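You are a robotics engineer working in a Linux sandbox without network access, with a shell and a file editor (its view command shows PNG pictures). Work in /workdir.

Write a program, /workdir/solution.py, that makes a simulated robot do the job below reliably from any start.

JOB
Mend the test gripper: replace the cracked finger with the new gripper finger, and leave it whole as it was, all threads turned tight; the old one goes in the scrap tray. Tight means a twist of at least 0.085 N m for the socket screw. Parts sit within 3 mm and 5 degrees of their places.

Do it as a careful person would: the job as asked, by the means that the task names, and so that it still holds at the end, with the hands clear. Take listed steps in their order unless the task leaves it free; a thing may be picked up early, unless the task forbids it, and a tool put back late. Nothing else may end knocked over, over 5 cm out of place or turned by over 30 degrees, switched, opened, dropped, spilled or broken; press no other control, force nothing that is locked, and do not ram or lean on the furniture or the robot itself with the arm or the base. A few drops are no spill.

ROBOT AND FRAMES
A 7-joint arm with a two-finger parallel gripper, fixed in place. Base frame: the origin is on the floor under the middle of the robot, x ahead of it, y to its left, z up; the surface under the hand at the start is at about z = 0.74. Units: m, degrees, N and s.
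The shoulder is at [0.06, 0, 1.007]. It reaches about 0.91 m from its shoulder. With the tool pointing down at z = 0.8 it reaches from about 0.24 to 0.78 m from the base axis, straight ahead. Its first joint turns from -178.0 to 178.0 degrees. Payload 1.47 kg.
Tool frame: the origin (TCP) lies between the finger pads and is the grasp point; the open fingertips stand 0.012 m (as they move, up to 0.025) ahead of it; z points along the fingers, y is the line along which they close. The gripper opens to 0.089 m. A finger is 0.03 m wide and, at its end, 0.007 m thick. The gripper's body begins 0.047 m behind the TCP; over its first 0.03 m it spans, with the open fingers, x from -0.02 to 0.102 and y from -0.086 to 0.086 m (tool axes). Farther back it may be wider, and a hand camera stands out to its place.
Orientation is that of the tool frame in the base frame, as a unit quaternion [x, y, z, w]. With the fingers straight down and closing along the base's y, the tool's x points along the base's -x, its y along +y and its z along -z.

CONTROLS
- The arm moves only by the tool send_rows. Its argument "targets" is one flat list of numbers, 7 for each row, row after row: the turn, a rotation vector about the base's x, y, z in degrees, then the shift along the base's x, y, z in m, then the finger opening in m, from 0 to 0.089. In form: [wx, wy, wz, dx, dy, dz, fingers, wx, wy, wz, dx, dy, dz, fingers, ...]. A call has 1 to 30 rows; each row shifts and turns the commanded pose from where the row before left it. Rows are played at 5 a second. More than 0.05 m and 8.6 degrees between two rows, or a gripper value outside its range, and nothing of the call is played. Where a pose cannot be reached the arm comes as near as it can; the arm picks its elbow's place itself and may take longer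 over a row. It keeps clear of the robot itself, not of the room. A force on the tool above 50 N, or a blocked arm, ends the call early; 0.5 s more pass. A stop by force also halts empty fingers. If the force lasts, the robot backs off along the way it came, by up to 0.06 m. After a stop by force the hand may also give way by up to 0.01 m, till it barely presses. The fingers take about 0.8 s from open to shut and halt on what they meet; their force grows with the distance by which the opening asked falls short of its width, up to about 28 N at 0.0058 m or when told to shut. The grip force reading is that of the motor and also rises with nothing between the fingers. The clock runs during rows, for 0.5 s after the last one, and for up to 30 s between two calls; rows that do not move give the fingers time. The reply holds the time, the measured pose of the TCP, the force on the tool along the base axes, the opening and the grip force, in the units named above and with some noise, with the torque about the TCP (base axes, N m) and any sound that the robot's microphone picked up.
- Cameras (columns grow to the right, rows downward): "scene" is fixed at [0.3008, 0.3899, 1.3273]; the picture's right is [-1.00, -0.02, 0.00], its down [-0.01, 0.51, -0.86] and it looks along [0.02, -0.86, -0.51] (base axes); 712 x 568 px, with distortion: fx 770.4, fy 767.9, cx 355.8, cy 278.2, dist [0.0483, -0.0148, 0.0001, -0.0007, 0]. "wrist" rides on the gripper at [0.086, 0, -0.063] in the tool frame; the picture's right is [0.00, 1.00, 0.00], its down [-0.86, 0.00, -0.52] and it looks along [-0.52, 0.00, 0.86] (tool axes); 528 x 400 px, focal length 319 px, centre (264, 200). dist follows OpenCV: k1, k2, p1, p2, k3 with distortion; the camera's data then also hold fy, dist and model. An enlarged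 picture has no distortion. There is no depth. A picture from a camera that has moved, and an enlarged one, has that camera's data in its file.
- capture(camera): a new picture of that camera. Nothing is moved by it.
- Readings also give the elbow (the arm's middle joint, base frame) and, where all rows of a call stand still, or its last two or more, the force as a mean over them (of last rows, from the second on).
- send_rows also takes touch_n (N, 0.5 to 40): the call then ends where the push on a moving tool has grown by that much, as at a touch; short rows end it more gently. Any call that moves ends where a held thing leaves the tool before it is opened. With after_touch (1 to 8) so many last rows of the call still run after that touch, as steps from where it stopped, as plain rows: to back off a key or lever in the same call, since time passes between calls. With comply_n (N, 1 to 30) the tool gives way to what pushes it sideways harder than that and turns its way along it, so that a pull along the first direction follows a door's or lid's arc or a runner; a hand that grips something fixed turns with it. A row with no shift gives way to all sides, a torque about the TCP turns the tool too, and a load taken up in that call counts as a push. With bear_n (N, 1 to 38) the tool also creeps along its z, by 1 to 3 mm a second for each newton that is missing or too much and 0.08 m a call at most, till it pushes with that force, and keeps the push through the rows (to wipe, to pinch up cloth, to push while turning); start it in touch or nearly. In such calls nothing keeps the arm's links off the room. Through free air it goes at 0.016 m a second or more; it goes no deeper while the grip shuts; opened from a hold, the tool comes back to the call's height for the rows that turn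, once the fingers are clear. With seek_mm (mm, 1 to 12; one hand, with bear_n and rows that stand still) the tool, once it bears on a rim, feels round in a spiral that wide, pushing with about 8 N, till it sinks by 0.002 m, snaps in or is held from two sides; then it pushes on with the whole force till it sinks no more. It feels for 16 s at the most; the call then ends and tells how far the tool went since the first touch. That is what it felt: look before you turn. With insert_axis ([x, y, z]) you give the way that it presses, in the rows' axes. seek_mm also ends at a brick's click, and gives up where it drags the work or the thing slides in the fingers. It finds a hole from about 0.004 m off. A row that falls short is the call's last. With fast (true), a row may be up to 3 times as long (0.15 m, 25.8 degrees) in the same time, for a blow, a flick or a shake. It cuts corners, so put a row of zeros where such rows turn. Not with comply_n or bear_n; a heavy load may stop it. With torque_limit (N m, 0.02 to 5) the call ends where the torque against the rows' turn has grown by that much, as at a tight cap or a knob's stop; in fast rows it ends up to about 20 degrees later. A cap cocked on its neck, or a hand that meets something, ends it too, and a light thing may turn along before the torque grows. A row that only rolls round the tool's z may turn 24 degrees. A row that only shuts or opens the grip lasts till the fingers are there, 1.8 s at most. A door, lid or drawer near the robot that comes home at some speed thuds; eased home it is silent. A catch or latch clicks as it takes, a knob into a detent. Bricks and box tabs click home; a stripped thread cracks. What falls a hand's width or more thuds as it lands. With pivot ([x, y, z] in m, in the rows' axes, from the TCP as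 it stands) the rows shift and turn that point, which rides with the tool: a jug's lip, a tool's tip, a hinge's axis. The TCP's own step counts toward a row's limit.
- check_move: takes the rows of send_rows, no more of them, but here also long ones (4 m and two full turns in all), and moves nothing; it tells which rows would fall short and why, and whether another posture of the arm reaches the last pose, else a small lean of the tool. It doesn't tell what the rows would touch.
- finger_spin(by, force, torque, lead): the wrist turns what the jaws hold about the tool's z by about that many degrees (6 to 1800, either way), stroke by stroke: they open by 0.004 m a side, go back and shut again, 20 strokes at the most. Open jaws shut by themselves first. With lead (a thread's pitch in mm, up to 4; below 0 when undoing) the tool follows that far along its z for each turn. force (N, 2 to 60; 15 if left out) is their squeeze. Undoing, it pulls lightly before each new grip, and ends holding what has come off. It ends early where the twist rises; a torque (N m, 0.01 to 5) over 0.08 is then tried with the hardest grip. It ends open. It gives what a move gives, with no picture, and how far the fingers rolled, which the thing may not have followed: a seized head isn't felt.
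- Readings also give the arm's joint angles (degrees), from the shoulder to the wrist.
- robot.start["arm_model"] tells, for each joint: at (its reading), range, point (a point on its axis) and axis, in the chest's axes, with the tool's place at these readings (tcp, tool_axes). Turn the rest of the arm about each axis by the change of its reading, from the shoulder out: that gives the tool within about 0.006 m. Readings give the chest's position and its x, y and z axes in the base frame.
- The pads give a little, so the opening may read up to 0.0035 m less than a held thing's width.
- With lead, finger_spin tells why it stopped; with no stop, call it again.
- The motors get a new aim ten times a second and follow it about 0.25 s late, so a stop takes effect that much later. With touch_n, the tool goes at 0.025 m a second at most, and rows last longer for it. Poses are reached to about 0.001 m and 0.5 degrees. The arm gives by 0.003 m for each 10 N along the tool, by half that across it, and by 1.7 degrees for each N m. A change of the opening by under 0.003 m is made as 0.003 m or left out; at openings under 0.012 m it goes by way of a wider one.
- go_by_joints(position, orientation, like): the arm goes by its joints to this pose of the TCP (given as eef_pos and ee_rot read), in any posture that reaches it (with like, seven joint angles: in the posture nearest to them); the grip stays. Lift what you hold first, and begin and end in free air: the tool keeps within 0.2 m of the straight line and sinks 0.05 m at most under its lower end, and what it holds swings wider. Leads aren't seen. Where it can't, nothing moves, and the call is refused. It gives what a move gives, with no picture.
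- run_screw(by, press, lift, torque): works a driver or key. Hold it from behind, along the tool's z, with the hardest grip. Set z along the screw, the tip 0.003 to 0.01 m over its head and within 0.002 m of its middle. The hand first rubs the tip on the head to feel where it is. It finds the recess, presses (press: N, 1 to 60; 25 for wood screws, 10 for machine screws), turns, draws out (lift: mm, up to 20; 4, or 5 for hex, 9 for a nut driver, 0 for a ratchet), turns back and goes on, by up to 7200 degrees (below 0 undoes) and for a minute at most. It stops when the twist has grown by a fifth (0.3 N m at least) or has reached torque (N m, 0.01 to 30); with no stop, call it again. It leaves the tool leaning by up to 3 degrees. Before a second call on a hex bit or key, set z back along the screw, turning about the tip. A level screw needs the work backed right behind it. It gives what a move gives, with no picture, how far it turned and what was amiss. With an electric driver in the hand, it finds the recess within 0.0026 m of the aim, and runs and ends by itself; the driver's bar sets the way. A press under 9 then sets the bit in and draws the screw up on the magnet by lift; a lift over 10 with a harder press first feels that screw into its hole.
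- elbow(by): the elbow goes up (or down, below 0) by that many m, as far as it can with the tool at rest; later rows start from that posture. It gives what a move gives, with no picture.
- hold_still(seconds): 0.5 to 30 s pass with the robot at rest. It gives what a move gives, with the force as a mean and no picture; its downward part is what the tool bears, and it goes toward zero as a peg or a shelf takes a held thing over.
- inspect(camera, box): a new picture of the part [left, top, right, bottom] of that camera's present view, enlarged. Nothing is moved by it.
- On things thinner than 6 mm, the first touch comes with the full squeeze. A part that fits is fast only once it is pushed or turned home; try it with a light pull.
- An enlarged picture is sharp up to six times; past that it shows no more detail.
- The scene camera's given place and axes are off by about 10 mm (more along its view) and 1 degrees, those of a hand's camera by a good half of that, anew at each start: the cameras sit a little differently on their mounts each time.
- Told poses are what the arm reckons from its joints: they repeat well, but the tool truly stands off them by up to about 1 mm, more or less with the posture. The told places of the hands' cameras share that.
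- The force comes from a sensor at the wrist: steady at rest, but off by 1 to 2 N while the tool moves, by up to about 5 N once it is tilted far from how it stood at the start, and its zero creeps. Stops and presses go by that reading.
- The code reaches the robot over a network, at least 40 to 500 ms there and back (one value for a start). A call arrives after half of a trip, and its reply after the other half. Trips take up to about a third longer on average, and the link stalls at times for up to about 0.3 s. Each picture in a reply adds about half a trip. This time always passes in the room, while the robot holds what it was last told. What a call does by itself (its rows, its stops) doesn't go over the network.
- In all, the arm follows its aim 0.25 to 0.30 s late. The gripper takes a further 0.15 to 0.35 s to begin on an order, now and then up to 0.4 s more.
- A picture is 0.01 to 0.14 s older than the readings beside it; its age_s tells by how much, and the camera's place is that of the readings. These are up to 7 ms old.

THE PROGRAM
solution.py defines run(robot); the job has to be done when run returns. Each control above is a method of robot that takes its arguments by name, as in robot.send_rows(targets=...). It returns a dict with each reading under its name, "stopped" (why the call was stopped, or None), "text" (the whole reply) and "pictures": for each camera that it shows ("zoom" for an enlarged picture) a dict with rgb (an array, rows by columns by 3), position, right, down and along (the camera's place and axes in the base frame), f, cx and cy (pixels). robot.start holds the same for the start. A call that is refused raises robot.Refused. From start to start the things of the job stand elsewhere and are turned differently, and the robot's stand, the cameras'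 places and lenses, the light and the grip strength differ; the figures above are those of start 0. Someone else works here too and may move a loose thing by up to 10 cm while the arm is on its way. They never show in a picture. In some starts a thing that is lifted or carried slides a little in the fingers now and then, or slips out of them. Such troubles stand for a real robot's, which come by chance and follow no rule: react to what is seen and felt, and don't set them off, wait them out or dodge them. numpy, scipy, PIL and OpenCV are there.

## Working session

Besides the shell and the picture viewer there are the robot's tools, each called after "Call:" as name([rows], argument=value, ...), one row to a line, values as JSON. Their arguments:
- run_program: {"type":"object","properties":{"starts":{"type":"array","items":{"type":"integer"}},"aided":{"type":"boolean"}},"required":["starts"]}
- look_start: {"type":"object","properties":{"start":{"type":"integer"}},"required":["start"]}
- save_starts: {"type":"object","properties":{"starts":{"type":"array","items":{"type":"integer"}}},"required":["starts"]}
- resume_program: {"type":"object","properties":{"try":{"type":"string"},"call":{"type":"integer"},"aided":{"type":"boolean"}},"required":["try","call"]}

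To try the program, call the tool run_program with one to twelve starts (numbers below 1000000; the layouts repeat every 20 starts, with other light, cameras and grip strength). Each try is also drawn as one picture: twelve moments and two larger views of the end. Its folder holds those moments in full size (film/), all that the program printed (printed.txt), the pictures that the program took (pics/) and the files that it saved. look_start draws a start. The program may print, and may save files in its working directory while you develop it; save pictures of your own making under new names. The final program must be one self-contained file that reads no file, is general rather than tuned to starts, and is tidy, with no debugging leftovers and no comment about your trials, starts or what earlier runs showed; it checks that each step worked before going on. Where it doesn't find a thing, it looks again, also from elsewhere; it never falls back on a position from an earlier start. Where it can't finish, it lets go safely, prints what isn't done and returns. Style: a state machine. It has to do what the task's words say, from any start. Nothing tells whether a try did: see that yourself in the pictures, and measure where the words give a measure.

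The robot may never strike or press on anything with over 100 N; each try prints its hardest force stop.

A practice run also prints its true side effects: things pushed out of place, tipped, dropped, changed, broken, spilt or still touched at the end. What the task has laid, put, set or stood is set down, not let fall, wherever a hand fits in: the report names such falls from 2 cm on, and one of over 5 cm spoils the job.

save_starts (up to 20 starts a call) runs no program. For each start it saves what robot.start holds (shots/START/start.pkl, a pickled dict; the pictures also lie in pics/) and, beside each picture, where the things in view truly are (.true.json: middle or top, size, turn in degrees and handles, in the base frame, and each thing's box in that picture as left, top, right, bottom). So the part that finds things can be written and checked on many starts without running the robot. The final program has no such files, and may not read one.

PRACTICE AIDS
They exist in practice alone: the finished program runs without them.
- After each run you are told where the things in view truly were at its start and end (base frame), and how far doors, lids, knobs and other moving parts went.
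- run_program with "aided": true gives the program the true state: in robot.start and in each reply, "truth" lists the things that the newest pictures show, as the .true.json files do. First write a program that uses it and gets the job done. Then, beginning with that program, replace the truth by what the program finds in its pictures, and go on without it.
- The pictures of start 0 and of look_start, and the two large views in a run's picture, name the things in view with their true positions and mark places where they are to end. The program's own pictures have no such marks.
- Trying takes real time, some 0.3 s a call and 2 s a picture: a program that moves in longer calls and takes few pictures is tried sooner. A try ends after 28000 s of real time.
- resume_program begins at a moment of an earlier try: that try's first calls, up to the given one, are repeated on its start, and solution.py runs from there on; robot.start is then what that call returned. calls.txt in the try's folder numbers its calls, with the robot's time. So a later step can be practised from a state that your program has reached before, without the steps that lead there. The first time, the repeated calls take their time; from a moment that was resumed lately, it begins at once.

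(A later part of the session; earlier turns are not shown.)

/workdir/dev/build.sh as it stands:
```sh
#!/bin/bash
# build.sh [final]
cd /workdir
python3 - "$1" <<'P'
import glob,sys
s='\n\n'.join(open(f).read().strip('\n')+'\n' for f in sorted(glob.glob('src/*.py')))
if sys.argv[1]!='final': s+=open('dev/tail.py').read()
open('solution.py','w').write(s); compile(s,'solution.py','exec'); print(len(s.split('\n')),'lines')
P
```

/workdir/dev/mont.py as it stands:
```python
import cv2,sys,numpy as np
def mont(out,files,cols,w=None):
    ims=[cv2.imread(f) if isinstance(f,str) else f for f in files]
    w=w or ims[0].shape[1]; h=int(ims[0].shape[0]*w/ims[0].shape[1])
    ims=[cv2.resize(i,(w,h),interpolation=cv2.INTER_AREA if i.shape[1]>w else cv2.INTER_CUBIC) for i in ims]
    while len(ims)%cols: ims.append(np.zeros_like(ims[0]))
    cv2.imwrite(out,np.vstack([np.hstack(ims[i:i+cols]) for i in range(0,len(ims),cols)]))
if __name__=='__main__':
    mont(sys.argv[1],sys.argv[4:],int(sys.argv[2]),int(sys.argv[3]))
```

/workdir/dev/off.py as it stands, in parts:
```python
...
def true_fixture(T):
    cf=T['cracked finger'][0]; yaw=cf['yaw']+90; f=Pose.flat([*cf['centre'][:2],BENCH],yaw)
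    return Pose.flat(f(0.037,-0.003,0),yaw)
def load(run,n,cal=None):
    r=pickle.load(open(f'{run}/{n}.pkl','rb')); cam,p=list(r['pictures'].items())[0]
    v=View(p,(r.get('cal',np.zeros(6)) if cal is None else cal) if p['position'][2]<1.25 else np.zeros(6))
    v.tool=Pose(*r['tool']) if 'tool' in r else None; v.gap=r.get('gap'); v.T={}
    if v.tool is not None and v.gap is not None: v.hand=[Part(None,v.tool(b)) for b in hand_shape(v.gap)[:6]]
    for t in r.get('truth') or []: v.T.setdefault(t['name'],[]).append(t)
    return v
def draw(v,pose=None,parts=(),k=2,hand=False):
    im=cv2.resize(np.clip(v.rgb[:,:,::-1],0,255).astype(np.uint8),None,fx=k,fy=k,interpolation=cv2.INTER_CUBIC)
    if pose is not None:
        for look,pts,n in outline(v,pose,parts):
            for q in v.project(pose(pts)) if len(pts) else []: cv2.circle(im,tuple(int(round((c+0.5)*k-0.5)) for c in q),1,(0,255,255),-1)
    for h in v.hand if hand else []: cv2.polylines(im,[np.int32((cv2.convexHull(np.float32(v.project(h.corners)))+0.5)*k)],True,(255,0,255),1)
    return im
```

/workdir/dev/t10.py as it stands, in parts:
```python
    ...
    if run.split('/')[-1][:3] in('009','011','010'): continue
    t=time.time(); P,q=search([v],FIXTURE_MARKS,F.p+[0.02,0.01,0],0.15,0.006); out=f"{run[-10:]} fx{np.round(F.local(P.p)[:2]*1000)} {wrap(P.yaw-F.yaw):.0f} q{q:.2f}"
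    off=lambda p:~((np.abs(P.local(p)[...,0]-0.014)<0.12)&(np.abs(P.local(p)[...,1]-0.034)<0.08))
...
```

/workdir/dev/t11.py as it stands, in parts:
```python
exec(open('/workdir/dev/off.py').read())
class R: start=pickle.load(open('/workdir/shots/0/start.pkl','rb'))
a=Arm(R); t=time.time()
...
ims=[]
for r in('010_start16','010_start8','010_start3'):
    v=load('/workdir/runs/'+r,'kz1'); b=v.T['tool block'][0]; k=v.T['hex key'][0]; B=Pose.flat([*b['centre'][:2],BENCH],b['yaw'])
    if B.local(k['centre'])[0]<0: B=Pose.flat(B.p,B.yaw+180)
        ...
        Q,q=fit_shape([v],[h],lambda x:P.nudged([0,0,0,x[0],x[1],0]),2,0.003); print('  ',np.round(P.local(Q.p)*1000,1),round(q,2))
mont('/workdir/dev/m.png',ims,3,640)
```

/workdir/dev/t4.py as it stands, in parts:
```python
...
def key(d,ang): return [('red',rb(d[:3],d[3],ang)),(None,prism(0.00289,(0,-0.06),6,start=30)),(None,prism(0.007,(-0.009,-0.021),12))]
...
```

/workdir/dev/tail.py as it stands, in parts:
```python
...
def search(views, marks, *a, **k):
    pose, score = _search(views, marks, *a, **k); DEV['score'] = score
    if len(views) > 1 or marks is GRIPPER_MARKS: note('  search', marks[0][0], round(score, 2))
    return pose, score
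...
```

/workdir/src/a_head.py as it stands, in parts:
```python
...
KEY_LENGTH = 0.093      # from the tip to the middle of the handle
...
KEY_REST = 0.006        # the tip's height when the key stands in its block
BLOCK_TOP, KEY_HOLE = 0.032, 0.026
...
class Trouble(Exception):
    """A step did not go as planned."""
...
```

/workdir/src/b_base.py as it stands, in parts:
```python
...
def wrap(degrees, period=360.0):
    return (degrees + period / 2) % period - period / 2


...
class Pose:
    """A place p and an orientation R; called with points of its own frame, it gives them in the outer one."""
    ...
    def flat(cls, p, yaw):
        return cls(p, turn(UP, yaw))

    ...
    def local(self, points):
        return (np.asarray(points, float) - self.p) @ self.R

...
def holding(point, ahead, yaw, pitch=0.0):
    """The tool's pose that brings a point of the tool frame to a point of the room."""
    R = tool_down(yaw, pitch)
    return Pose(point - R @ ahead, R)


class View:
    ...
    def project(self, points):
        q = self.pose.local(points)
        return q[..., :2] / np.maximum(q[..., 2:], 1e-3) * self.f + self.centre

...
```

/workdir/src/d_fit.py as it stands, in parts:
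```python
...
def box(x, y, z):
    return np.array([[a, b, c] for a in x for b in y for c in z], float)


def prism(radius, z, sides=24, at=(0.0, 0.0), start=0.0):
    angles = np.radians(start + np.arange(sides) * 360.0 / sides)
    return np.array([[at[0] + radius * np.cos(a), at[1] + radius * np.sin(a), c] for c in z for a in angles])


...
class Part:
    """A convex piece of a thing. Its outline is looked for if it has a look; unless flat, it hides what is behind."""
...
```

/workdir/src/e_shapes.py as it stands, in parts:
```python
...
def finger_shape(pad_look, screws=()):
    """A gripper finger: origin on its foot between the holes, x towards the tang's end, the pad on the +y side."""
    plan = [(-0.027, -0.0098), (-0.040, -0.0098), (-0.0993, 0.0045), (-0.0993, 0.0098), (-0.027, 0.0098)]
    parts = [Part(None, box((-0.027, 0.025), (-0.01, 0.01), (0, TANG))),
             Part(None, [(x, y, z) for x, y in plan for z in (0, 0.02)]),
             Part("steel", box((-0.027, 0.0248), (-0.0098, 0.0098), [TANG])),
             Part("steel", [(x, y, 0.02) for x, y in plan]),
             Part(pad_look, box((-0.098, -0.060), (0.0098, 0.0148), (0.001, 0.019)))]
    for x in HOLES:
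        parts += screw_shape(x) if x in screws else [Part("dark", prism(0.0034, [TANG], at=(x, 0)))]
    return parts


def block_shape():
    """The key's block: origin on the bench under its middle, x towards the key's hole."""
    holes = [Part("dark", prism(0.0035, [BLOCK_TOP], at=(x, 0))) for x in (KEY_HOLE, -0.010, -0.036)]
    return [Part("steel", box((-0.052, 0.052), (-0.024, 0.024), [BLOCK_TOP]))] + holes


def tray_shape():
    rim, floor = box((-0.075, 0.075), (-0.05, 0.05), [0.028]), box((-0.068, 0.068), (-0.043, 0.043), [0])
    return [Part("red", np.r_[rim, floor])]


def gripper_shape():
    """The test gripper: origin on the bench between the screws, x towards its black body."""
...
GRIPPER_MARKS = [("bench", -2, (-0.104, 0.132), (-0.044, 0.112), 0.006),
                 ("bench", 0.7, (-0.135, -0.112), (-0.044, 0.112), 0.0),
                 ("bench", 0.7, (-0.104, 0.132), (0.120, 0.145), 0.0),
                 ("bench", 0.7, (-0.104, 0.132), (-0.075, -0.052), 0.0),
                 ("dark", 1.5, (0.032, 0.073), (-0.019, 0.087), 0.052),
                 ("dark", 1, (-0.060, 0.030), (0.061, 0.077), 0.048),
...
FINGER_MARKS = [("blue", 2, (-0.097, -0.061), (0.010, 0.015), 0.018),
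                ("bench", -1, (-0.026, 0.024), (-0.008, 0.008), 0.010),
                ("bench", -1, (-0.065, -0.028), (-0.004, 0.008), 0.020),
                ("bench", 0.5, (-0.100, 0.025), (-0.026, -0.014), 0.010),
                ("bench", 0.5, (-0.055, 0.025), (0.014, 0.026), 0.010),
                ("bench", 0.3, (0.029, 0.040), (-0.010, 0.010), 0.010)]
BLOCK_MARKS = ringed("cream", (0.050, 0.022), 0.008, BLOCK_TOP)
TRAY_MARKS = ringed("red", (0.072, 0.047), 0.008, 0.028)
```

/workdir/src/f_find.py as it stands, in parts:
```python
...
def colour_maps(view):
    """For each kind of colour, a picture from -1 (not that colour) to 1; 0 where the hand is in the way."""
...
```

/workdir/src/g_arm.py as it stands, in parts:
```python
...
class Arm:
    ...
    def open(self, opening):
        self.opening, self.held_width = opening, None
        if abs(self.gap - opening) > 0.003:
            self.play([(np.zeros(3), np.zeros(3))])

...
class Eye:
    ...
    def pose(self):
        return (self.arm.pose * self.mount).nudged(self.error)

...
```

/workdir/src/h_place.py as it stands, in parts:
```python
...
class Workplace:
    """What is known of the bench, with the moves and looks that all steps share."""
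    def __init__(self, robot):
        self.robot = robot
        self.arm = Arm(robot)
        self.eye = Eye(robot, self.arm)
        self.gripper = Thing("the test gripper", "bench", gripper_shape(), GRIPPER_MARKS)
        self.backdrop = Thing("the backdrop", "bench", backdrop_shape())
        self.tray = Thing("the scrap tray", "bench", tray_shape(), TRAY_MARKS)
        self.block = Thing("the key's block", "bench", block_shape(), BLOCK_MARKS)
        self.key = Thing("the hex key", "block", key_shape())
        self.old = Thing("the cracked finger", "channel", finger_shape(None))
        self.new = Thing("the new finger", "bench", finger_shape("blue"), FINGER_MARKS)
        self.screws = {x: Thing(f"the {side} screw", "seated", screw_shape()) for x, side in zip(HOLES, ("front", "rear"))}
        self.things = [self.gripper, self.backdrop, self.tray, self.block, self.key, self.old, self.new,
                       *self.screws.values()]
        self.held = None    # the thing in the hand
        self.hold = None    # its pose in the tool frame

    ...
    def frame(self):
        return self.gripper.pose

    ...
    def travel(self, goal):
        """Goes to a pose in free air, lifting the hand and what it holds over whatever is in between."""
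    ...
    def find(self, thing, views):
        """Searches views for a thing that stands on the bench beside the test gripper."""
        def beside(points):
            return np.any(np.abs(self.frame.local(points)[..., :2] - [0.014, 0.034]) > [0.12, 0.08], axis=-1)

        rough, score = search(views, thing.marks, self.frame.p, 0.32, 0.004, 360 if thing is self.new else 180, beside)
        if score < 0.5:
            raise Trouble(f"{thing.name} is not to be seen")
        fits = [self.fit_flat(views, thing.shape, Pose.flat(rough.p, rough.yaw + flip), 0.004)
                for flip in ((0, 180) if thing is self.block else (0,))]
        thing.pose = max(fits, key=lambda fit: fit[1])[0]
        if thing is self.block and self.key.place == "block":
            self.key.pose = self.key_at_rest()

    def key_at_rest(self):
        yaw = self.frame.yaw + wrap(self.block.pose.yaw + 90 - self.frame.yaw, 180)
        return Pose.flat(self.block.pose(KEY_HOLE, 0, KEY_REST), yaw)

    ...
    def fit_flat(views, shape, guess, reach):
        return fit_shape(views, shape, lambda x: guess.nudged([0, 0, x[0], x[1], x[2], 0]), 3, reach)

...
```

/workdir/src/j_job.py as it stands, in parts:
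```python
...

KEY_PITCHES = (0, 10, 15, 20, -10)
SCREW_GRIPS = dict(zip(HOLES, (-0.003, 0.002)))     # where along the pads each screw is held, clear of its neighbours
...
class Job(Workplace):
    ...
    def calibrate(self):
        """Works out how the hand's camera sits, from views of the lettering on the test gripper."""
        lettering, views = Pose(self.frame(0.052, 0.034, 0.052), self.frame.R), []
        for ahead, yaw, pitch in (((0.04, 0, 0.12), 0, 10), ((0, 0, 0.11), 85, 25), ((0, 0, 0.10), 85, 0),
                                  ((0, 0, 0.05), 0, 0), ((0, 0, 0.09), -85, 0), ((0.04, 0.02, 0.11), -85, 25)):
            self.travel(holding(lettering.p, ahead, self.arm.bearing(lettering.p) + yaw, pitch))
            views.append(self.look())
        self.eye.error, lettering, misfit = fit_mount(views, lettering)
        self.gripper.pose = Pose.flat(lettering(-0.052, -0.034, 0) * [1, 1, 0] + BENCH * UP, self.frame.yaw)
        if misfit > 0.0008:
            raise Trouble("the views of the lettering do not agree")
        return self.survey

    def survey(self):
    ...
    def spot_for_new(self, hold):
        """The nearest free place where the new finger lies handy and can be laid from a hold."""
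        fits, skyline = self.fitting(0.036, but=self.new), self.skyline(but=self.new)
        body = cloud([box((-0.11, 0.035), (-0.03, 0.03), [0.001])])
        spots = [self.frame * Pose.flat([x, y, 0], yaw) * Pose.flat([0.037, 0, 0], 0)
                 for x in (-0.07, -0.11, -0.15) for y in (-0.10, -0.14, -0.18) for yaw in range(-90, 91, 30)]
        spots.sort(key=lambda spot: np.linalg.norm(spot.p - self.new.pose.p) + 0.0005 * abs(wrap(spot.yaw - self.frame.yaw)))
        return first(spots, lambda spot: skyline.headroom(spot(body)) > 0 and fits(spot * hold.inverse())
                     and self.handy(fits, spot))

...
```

```bash
cd /workdir; wc -l src/*.py; cat > dev/t12.py <<'E'
exec(open('/workdir/dev/off.py').read())
ims=[]
class R: start=pickle.load(open('/workdir/shots/0/start.pkl','rb'))
for run in sorted(glob.glob('/workdir/runs/01[01]*/survey.pkl')):
    run=run[:-11]; cal=load(run,'scr0').pose; c=pickle.load(open(run+'/scr0.pkl','rb'))['cal']
    v=load(run,'survey',c); F=true_fixture(v.T); w=Workplace(R)
    P,q=search([load(run,'survey',np.zeros(6))],GRIPPER_MARKS,F.p+[0.02,0.01,0],0.15,0.006); out=f"{run[-10:]} fx{np.round(F.local(P.p)[:2]*1000)} {wrap(P.yaw-F.yaw):.0f} q{q:.2f}"
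    G,q=w.fit_flat([v],gripper_shape(),Pose.flat(F.p+[0.002,0.001,0],P.yaw),0.005); out+=f" plate {np.round(F.local(G.p)[:2]*1000,1)} {wrap(G.yaw-F.yaw):.2f} q{q:.2f}"
    w.gripper.pose=G; im=draw(v,G,gripper_shape())
    for th,name,d in((w.tray,'scrap tray',(0,0,0)),(w.block,'tool block',(0,0,0)),(w.new,'gripper finger',(-0.037,0.003,0))):
        try:
            t=time.time(); w.find(th,[v]); q=w.fit_flat([v],th.shape,th.pose,0.003)[1]
            out+=f" | {np.round((th.pose(*d)-v.T[name][0]['centre'])[:2]*1000,1)} q{q:.2f} {time.time()-t:.1f}s"; im=np.maximum(im,draw(v,th.pose,th.shape))
        except Exception as e: out+=f' | {e}'
    print(out); ims.append(im)
mont('/workdir/dev/m.png',ims[1:5],2,900)
E
python3 dev/t12.py
```

```text
   39 src/a_head.py
  127 src/b_base.py
   52 src/c_cal.py
  127 src/d_fit.py
   96 src/e_shapes.py
   57 src/f_find.py
  164 src/g_arm.py
  181 src/h_place.py
  164 src/i_key.py
  391 src/j_job.py
 1398 total
010_start0 fx[1. 7.] 1 q0.85 plate [0.3 0.2] 0.48 q0.84 | [-3.7 -3.6] q0.47 0.1s | [3.  5.1] q0.74 0.1s | the new finger is not to be seen
10_start13 fx[ 4. -2.] 0 q0.87 plate [-0.4  0.7] -0.23 q0.90 | [3.6 0.4] q0.55 0.1s | [-4.5 -1.9] q0.77 0.1s | [-0.2 -1.2] q1.00 0.1s
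10_start16 fx[ 0. -6.] 0 q0.72 plate [0.4 1.9] -0.59 q0.72 | [-0.7 -1. ] q0.51 0.1s | [-0.2  8.9] q0.74 0.1s | [-0.5  2.7] q0.96 0.1s
10_start17 fx[4. 4.] 0 q0.82 plate [ 0.9 -0.3] -0.24 q0.79 | [-0.5 -3.8] q0.49 0.1s | [1.3 9.2] q0.76 0.1s | [ 1.  -1.9] q0.97 0.1s
010_start3 fx[-0. -6.] -1 q0.76 plate [1.8 1.4] 0.13 q0.52 | [ 2.5 -2.7] q0.54 0.1s | [-5.1  3.7] q0.70 0.1s | the new finger is not to be seen
010_start8 fx[ 4. -4.] 0 q0.84 plate [ 2.3 -0.1] 0.49 q0.99 | [ 1.7 -3.6] q0.60 0.1s | [3.  2.4] q0.76 0.1s | [ 2.1 -0.7] q1.00 0.1s
11_start13 fx[ 4. -2.] 0 q0.87 plate [-0.9  0. ] -0.19 q0.90 | [ 4.6 -0.3] q0.64 0.1s | [-4.  -1.9] q0.80 0.1s | [ 0.7 -1.6] q1.00 0.1s
11_start16 fx[ 0. -6.] 0 q0.72 plate [1.2 2.9] 0.17 q0.86 | [ 1.2 -1.2] q0.51 0.1s | [0.6 8.8] q0.78 0.1s | [0.1 2.8] q0.96 0.1s
11_start17 fx[4. 4.] 0 q0.82 plate [ 0.9 -0.3] -0.24 q0.79 | [-0.5 -3.8] q0.49 0.1s | [1.3 9.2] q0.76 0.1s | [ 1.  -1.9] q0.97 0.1s
011_start2 fx[ 3. -0.] 1 q0.87 plate [-0.5 -0.4] -0.10 q0.86 | [ 2.5 -3. ] q0.52 0.1s | [-10.    1.3] q0.76 0.1s | [-0.9 -2.4] q0.97 0.1s
011_start3 fx[-0. -6.] -1 q0.76 plate [2.5 1.4] 0.11 q0.52 | [ 3.  -2.4] q0.53 0.1s | [-4.8  4. ] q0.70 0.1s | the new finger is not to be seen
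011_start8 fx[ 2. -4.] 0 q0.85 plate [ 1.5 -2.2] 0.84 q0.83 | [-0.9 -5.7] q0.51 0.1s | [4.  3.1] q0.73 0.1s | [ 1.7 -3. ] q0.99 0.1s
```

View /workdir/dev/m.png

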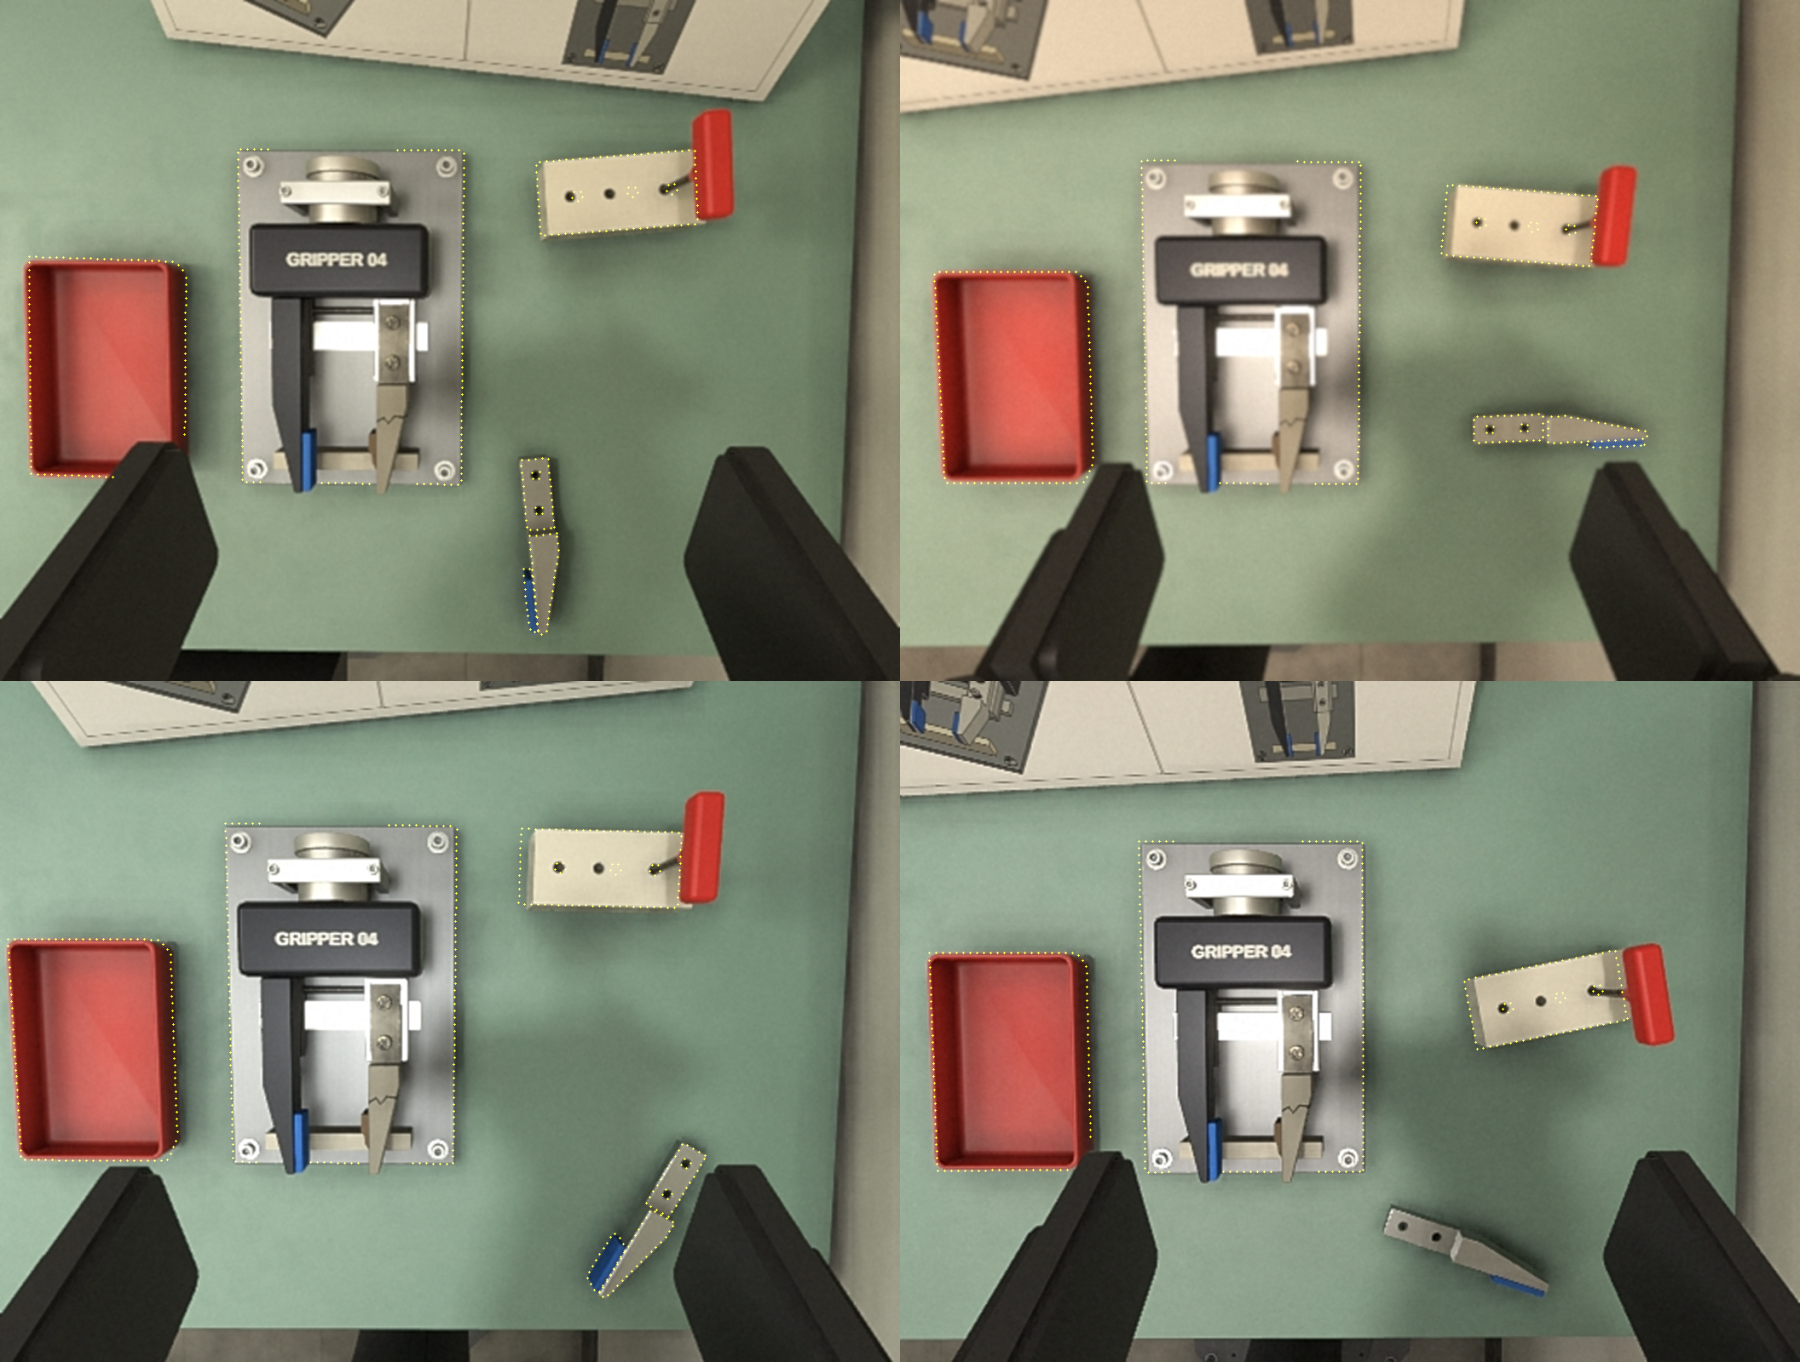

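```bash
cd /workdir; cat > dev/t13.py <<'E'
exec(open('/workdir/dev/off.py').read())
ims=[]
for run in ('010_start3','010_start0','011_start2'):
    run='/workdir/runs/'+run; c=pickle.load(open(run+'/scr0.pkl','rb'))['cal']
    v=load(run,'survey',c); F=true_fixture(v.T); m=colour_maps(v)
    ims+=[np.uint8(v.rgb[:,:,::-1].clip(0,255))]+[cv2.cvtColor(np.uint8(127+127*m[k]),cv2.COLOR_GRAY2BGR) for k in('bench','blue')]
    for step in(0.004,0.003):
        P,q=search([v],FINGER_MARKS,F.p,0.32,step,360); print(F.local(P.p),q,F.local(v.T['gripper finger'][0]['centre']))
mont('/workdir/dev/m.png',ims,3,528)
E
python3 dev/t13.py
```

```text
[-0.09145248  0.23853069  0.        ] 0.40636223554611206 [-0.16286501 -0.12003658  0.01      ]
[-0.14707821 -0.08768124  0.        ] 0.7924721240997314 [-0.16286501 -0.12003658  0.01      ]
[ 0.18384776 -0.08391     0.        ] 0.4004266858100891 [-0.1833711  -0.05144722  0.01      ]
[-0.20506097 -0.02262742  0.        ] 0.775495707988739 [-0.1833711  -0.05144722  0.01      ]
[-0.14330697 -0.11313708  0.        ] 0.729263424873352 [-0.10841778 -0.12640054  0.01      ]
[-0.145664   -0.11313708  0.        ] 0.8111709356307983 [-0.10841778 -0.12640054  0.01      ]
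```

View /workdir/dev/m.png

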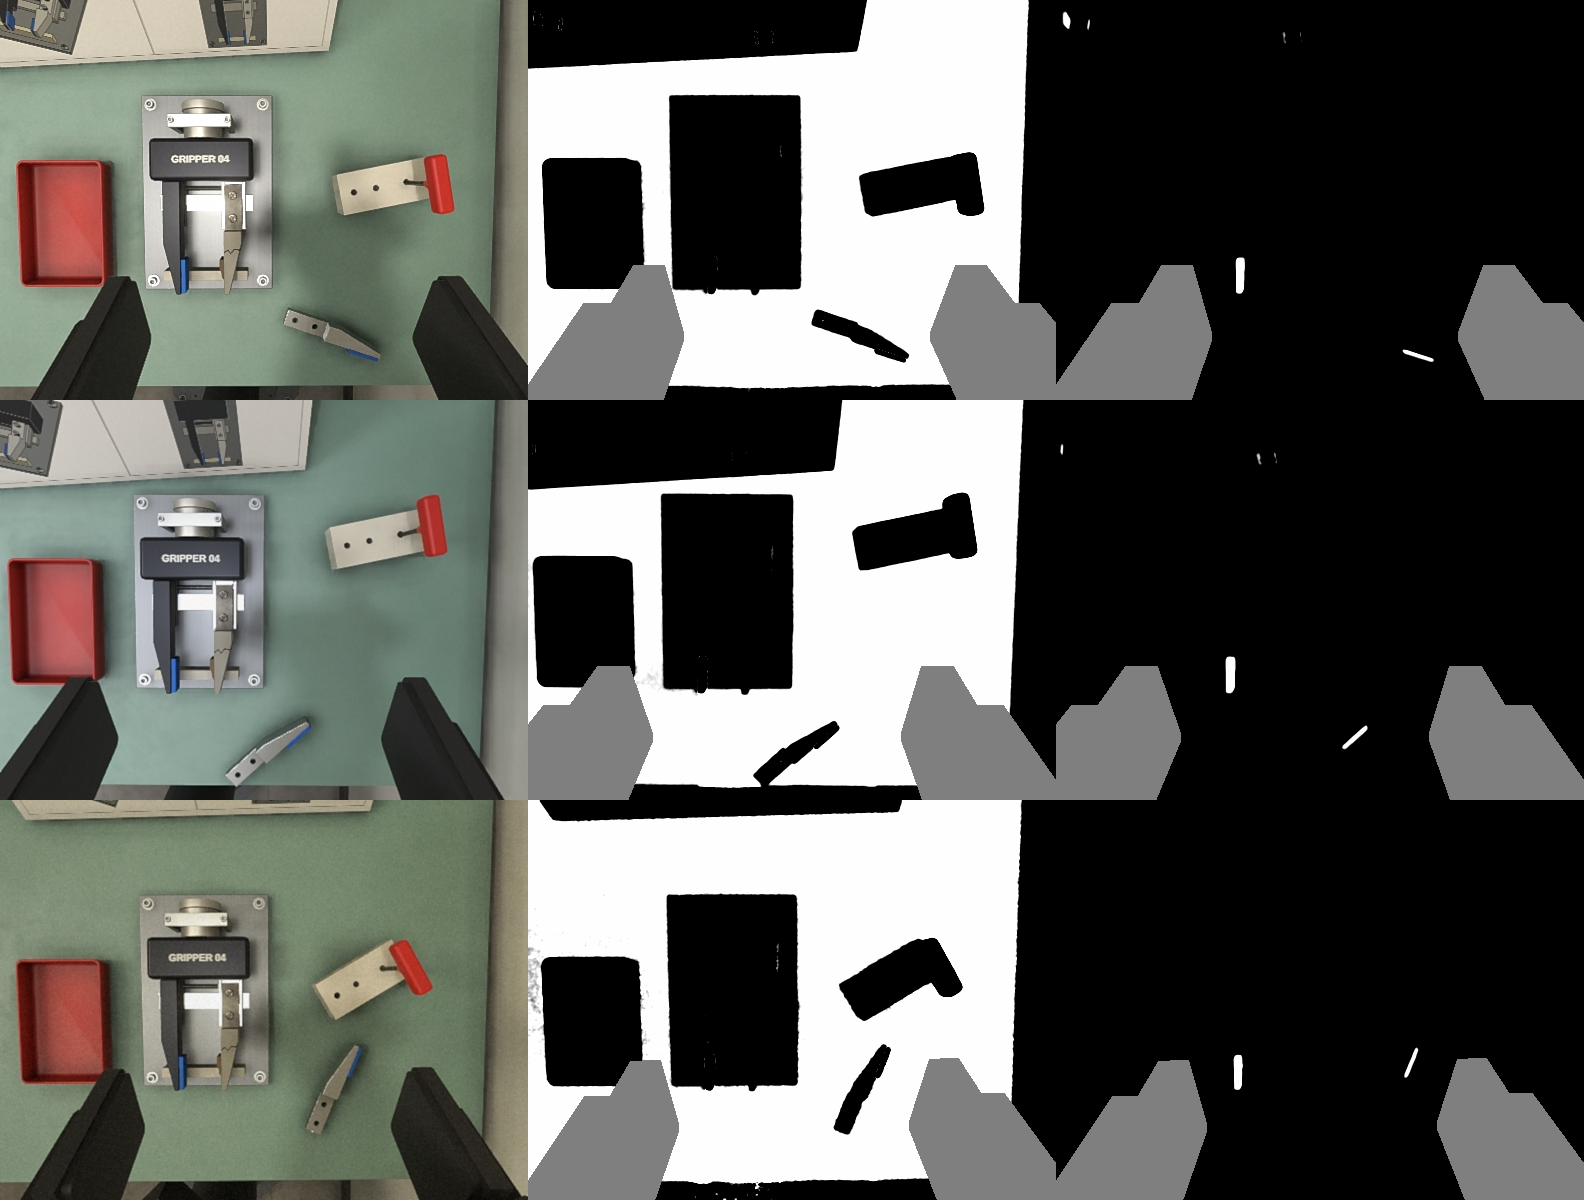

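```bash
cd /workdir; python3 - <<'E'
p='src/e_shapes.py'; s=open(p).read()
s=s.replace('''    rim, floor = box((-0.075, 0.075), (-0.05, 0.05), [0.028]), box((-0.068, 0.068), (-0.043, 0.043), [0])
    return [Part("red", np.r_[rim, floor])]''','''    corners = [prism(0.008, (0, 0.028), 12, at=(x, y)) for x in (-0.067, 0.067) for y in (-0.042, 0.042)]
    return [Part("red", np.concatenate(corners))]''')
s=s.replace('''TRAY_MARKS =''','''STOWED_KEY_MARKS = [("red", 1.5, (KEY_HOLE - 0.006, KEY_HOLE + 0.006), (-0.024, 0.024), KEY_REST + KEY_LENGTH)]
TRAY_MARKS =''')
open(p,'w').write(s)
p='src/h_place.py'; s=open(p).read()
a=s.index("        rough, score = search(views, thing.marks"); b=s.index("    def key_at_rest")
s=s[:a]+'''        with_key = thing is self.block and self.key.place == "block"
        rough, score = search(views, thing.marks + STOWED_KEY_MARKS * with_key, self.frame.p, 0.32, 0.0025, 360, beside)
        if score < 0.5:
            raise Trouble(f"{thing.name} is not to be seen")
        if thing is self.block and not with_key:
            rough = Pose.flat(rough.p, thing.pose.yaw + wrap(rough.yaw - thing.pose.yaw, 180))
        thing.pose, _ = self.fit_flat(views, thing.shape, rough, 0.005)
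        if with_key:
            self.key.pose = self.key_at_rest()

'''+s[b:]
open(p,'w').write(s)
p='src/j_job.py'; s=open(p).read()
a=s.index("        for ahead, yaw, pitch in (((0.04"); b=s.index("            self.travel(holding(lettering.p")
s=s[:a]+'''        for ahead, yaw, pitch in CALIBRATION_VIEWS:
'''+s[b:]
s=s.replace('''KEY_PITCHES =''','''# Where the lettering is in the tool frame, and the tool's heading (from straight out) and pitch.
CALIBRATION_VIEWS = (((0.04, 0, 0.12), 0, 10), ((0.04, 0.06, 0.12), 0, 10), ((0.04, -0.06, 0.12), 0, 10),
                     ((0, 0, 0.11), 85, 25), ((0, 0, 0.10), 85, 0), ((0, 0, 0.05), 0, 0),
                     ((0, 0, 0.09), -85, 0), ((0.04, 0.02, 0.11), -85, 25))
KEY_PITCHES =''')
s=s.replace("(-0.07, -0.11, -0.15)","(-0.07, -0.10, -0.13)")
open(p,'w').write(s)
E
python3 dev/t12.py; dev/build.sh
```

```text
010_start0 fx[1. 7.] 1 q0.85 plate [0.3 0.2] 0.48 q0.84 | [-3.5 -2.4] q0.47 0.1s | [-0.6 -0.4] q0.88 0.2s | [-1.1 -0. ] q0.97 0.2s
10_start13 fx[ 4. -2.] 0 q0.87 plate [-0.4  0.7] -0.23 q0.90 | [ 2.5 -0.4] q0.53 0.1s | [-4.5 -1.9] q0.76 0.2s | [-0.2 -1.2] q1.00 0.3s
10_start16 fx[ 0. -6.] 0 q0.72 plate [0.4 1.9] -0.59 q0.72 | [ 2.3 -1. ] q0.50 0.1s | [-0.3  7.2] q0.71 0.2s | [-0.5  2.7] q0.96 0.3s
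10_start17 fx[4. 4.] 0 q0.82 plate [ 0.9 -0.3] -0.24 q0.79 | [-0.5 -3.8] q0.51 0.1s | [1.2 0.2] q0.99 0.2s | [ 0.9 -1.9] q0.97 0.3s
010_start3 fx[-0. -6.] -1 q0.76 plate [1.8 1.4] 0.13 q0.52 | [ 2.5 -2.6] q0.53 0.1s | [0.2 0.1] q0.88 0.2s | [0.7 0.5] q0.99 0.3s
010_start8 fx[ 4. -4.] 0 q0.84 plate [ 2.3 -0.1] 0.49 q0.99 | [ 1.2 -2. ] q0.53 0.1s | [3.1 2.4] q0.76 0.2s | [ 2.1 -0.8] q1.00 0.3s
11_start13 fx[ 4. -2.] 0 q0.87 plate [-0.9  0. ] -0.19 q0.90 | [ 3.4 -1.1] q0.52 0.1s | [-4.  -1.9] q0.80 0.2s | [ 0.7 -1.6] q1.00 0.3s
11_start16 fx[ 0. -6.] 0 q0.72 plate [1.2 2.9] 0.17 q0.86 | [2.2 0.4] q0.50 0.1s | [0.4 7.4] q0.72 0.2s | [0.1 2.8] q0.96 0.3s
11_start17 fx[4. 4.] 0 q0.82 plate [ 0.9 -0.3] -0.24 q0.79 | [-0.5 -3.8] q0.51 0.1s | [1.2 0.2] q0.99 0.2s | [ 0.9 -1.9] q0.97 0.3s
011_start2 fx[ 3. -0.] 1 q0.87 plate [-0.5 -0.4] -0.10 q0.86 | [ 1.2 -3. ] q0.53 0.1s | [-3.2 -0.3] q0.74 0.2s | [-0.8 -2.4] q0.97 0.3s
011_start3 fx[-0. -6.] -1 q0.76 plate [2.5 1.4] 0.11 q0.52 | [ 3.  -2.4] q0.56 0.1s | [0.5 0.4] q0.88 0.2s | [1.2 1.2] q1.00 0.3s
011_start8 fx[ 2. -4.] 0 q0.85 plate [ 1.5 -2.2] 0.84 q0.83 | [-0.9 -5.7] q0.51 0.1s | [2.9 0.6] q0.74 0.2s | [ 1.7 -3. ] q0.99 0.3s
1496 lines
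```

```bash
cd /workdir; cat > dev/t14.py <<'E'
exec(open('/workdir/dev/off.py').read())
ims=[]
class R: start=pickle.load(open('/workdir/shots/0/start.pkl','rb'))
for run in ('010_start16','010_start13','011_start2','010_start8'):
    run='/workdir/runs/'+run; c=pickle.load(open(run+'/scr0.pkl','rb'))['cal']
    v=load(run,'survey',c); F=true_fixture(v.T); w=Workplace(R); w.gripper.pose=F
    for th in (w.tray,w.block):
        w.find(th,[v]); im=draw(v,th.pose,th.shape,4); x,y=(v.project(th.pose(0,0,0.03))*4).astype(int); x=max(x,300); ims.append(im[y-300:y+300,x-300:x+300])
        t=v.T['tool block' if th is w.block else 'scrap tray'][0]; print(t['size'],t['yaw'],th.pose.yaw)
mont('/workdir/dev/m.png',ims,4,480)
E
python3 dev/t14.py
```

```text
[0.1, 0.15, 0.028] -90.0 -0.09244438113941536
[0.104, 0.048, 0.032] -94.0 -94.45956919090804
[0.1, 0.15, 0.028] 0.0 89.61645927892611
[0.104, 0.048, 0.032] 5.0 4.46769297986612
[0.1, 0.15, 0.028] -45.0 44.646865596916214
[0.104, 0.048, 0.032] -14.0 -14.289083724963486
[0.1, 0.15, 0.028] -90.0 0.33999846102998665
[0.104, 0.048, 0.032] -100.0 -99.98449603918431
```

View /workdir/dev/m.png

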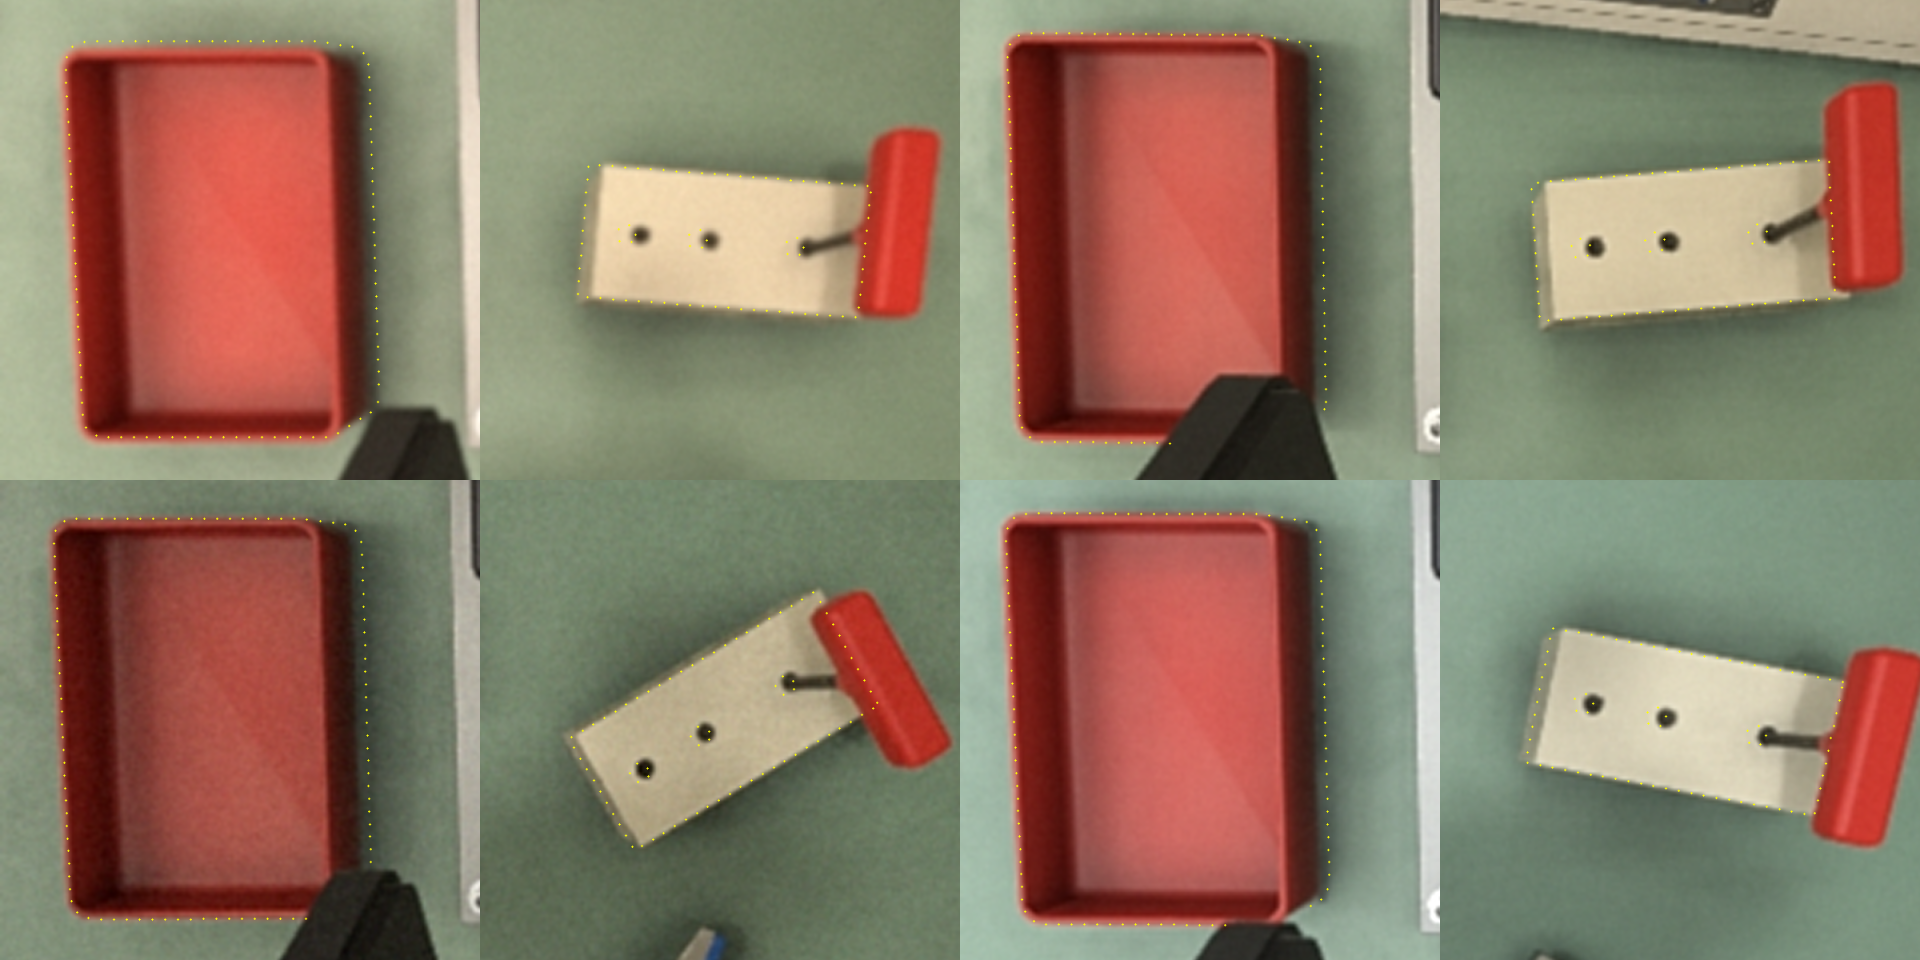

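```bash
cd /workdir; python3 - <<'E'
p='src/e_shapes.py'; s=open(p).read()
s=s.replace('''[Part("steel", box((-0.052, 0.052), (-0.024, 0.024), [BLOCK_TOP]))] + holes''','''[Part("red", box((-0.052, 0.052), (-0.024, 0.024), (0, BLOCK_TOP)))] + holes''')
open(p,'w').write(s)
E
cat > dev/t15.py <<'E'
exec(open('/workdir/dev/off.py').read())
class R: start=pickle.load(open('/workdir/shots/0/start.pkl','rb'))
D=[]
for run in sorted(glob.glob('/workdir/runs/010*')):
    c=pickle.load(open(run+'/scr0.pkl','rb'))['cal']; v=load(run,'survey',c); w=Workplace(R); w.gripper.pose=true_fixture(v.T); w.find(w.tray,[v]); D.append((v,w.tray.pose))
for a in (0,0.001,0.002):
  for b in (0.002,0.003,0.004,0.006):
    sh=[Part('red',np.concatenate([prism(0.008-d,[z],12,at=(x,y)) for x in(-0.067,0.067) for y in(-0.042,0.042) for d,z in((a,0.027),(b,0))]))]
    print(a,b,np.round([Workplace.fit_flat([v],sh,P,0.004)[1] for v,P in D],2))
E
python3 dev/t15.py; python3 dev/t12.py | cut -d'|' -f3
```

```text
0 0.002 [0.53 0.69 0.6  0.56 0.58 0.94]
0 0.003 [0.79 0.83 0.8  0.83 0.84 0.96]
0 0.004 [0.8  0.86 0.81 0.84 0.83 0.96]
0 0.006 [0.59 0.54 0.53 0.54 0.54 0.66]
0.001 0.002 [0.89 0.92 0.96 0.97 0.91 0.98]
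0.001 0.003 [0.89 0.95 0.99 0.95 0.91 0.97]
0.001 0.004 [0.89 0.86 0.9  0.95 0.92 0.72]
0.001 0.006 [0.59 0.66 0.69 0.68 0.68 0.68]
0.002 0.002 [0.88 0.95 0.94 0.78 0.94 0.85]
0.002 0.003 [0.97 0.87 0.89 0.76 0.93 0.72]
0.002 0.004 [0.75 0.6  0.66 0.67 0.68 0.6 ]
0.002 0.006 [0.56 0.57 0.68 0.54 0.64 0.51]
 [-0.9 -0.8] q0.86 0.2s 
 [ 0.9 -1.4] q0.71 0.2s 
 [-0.5  1.6] q0.77 0.2s 
 [ 1.2 -0.1] q0.88 0.2s 
 [ 0.5 -0.3] q0.87 0.2s 
 [ 2.9 -1.4] q0.84 0.2s 
 [ 1.5 -1.3] q0.62 0.2s 
 [0.3 1.7] q0.80 0.2s 
 [ 1.2 -0.1] q0.88 0.2s 
 [-0.9 -1.3] q0.66 0.2s 
 [0.8 0.1] q0.87 0.2s 
 [ 2.8 -3.2] q0.85 0.2s 
```

```bash
cd /workdir; python3 - <<'E'
p='src/e_shapes.py'; s=open(p).read()
s=s.replace('''    corners = [prism(0.008, (0, 0.028), 12, at=(x, y)) for x in (-0.067, 0.067) for y in (-0.042, 0.042)]
''','''    corners = [prism(radius, [z], 12, at=(x, y)) for radius, z in ((0.005, 0), (0.007, 0.027))
               for x in (-0.067, 0.067) for y in (-0.042, 0.042)]
''')
open(p,'w').write(s)
E
dev/build.sh
```

```text
1497 lines
```

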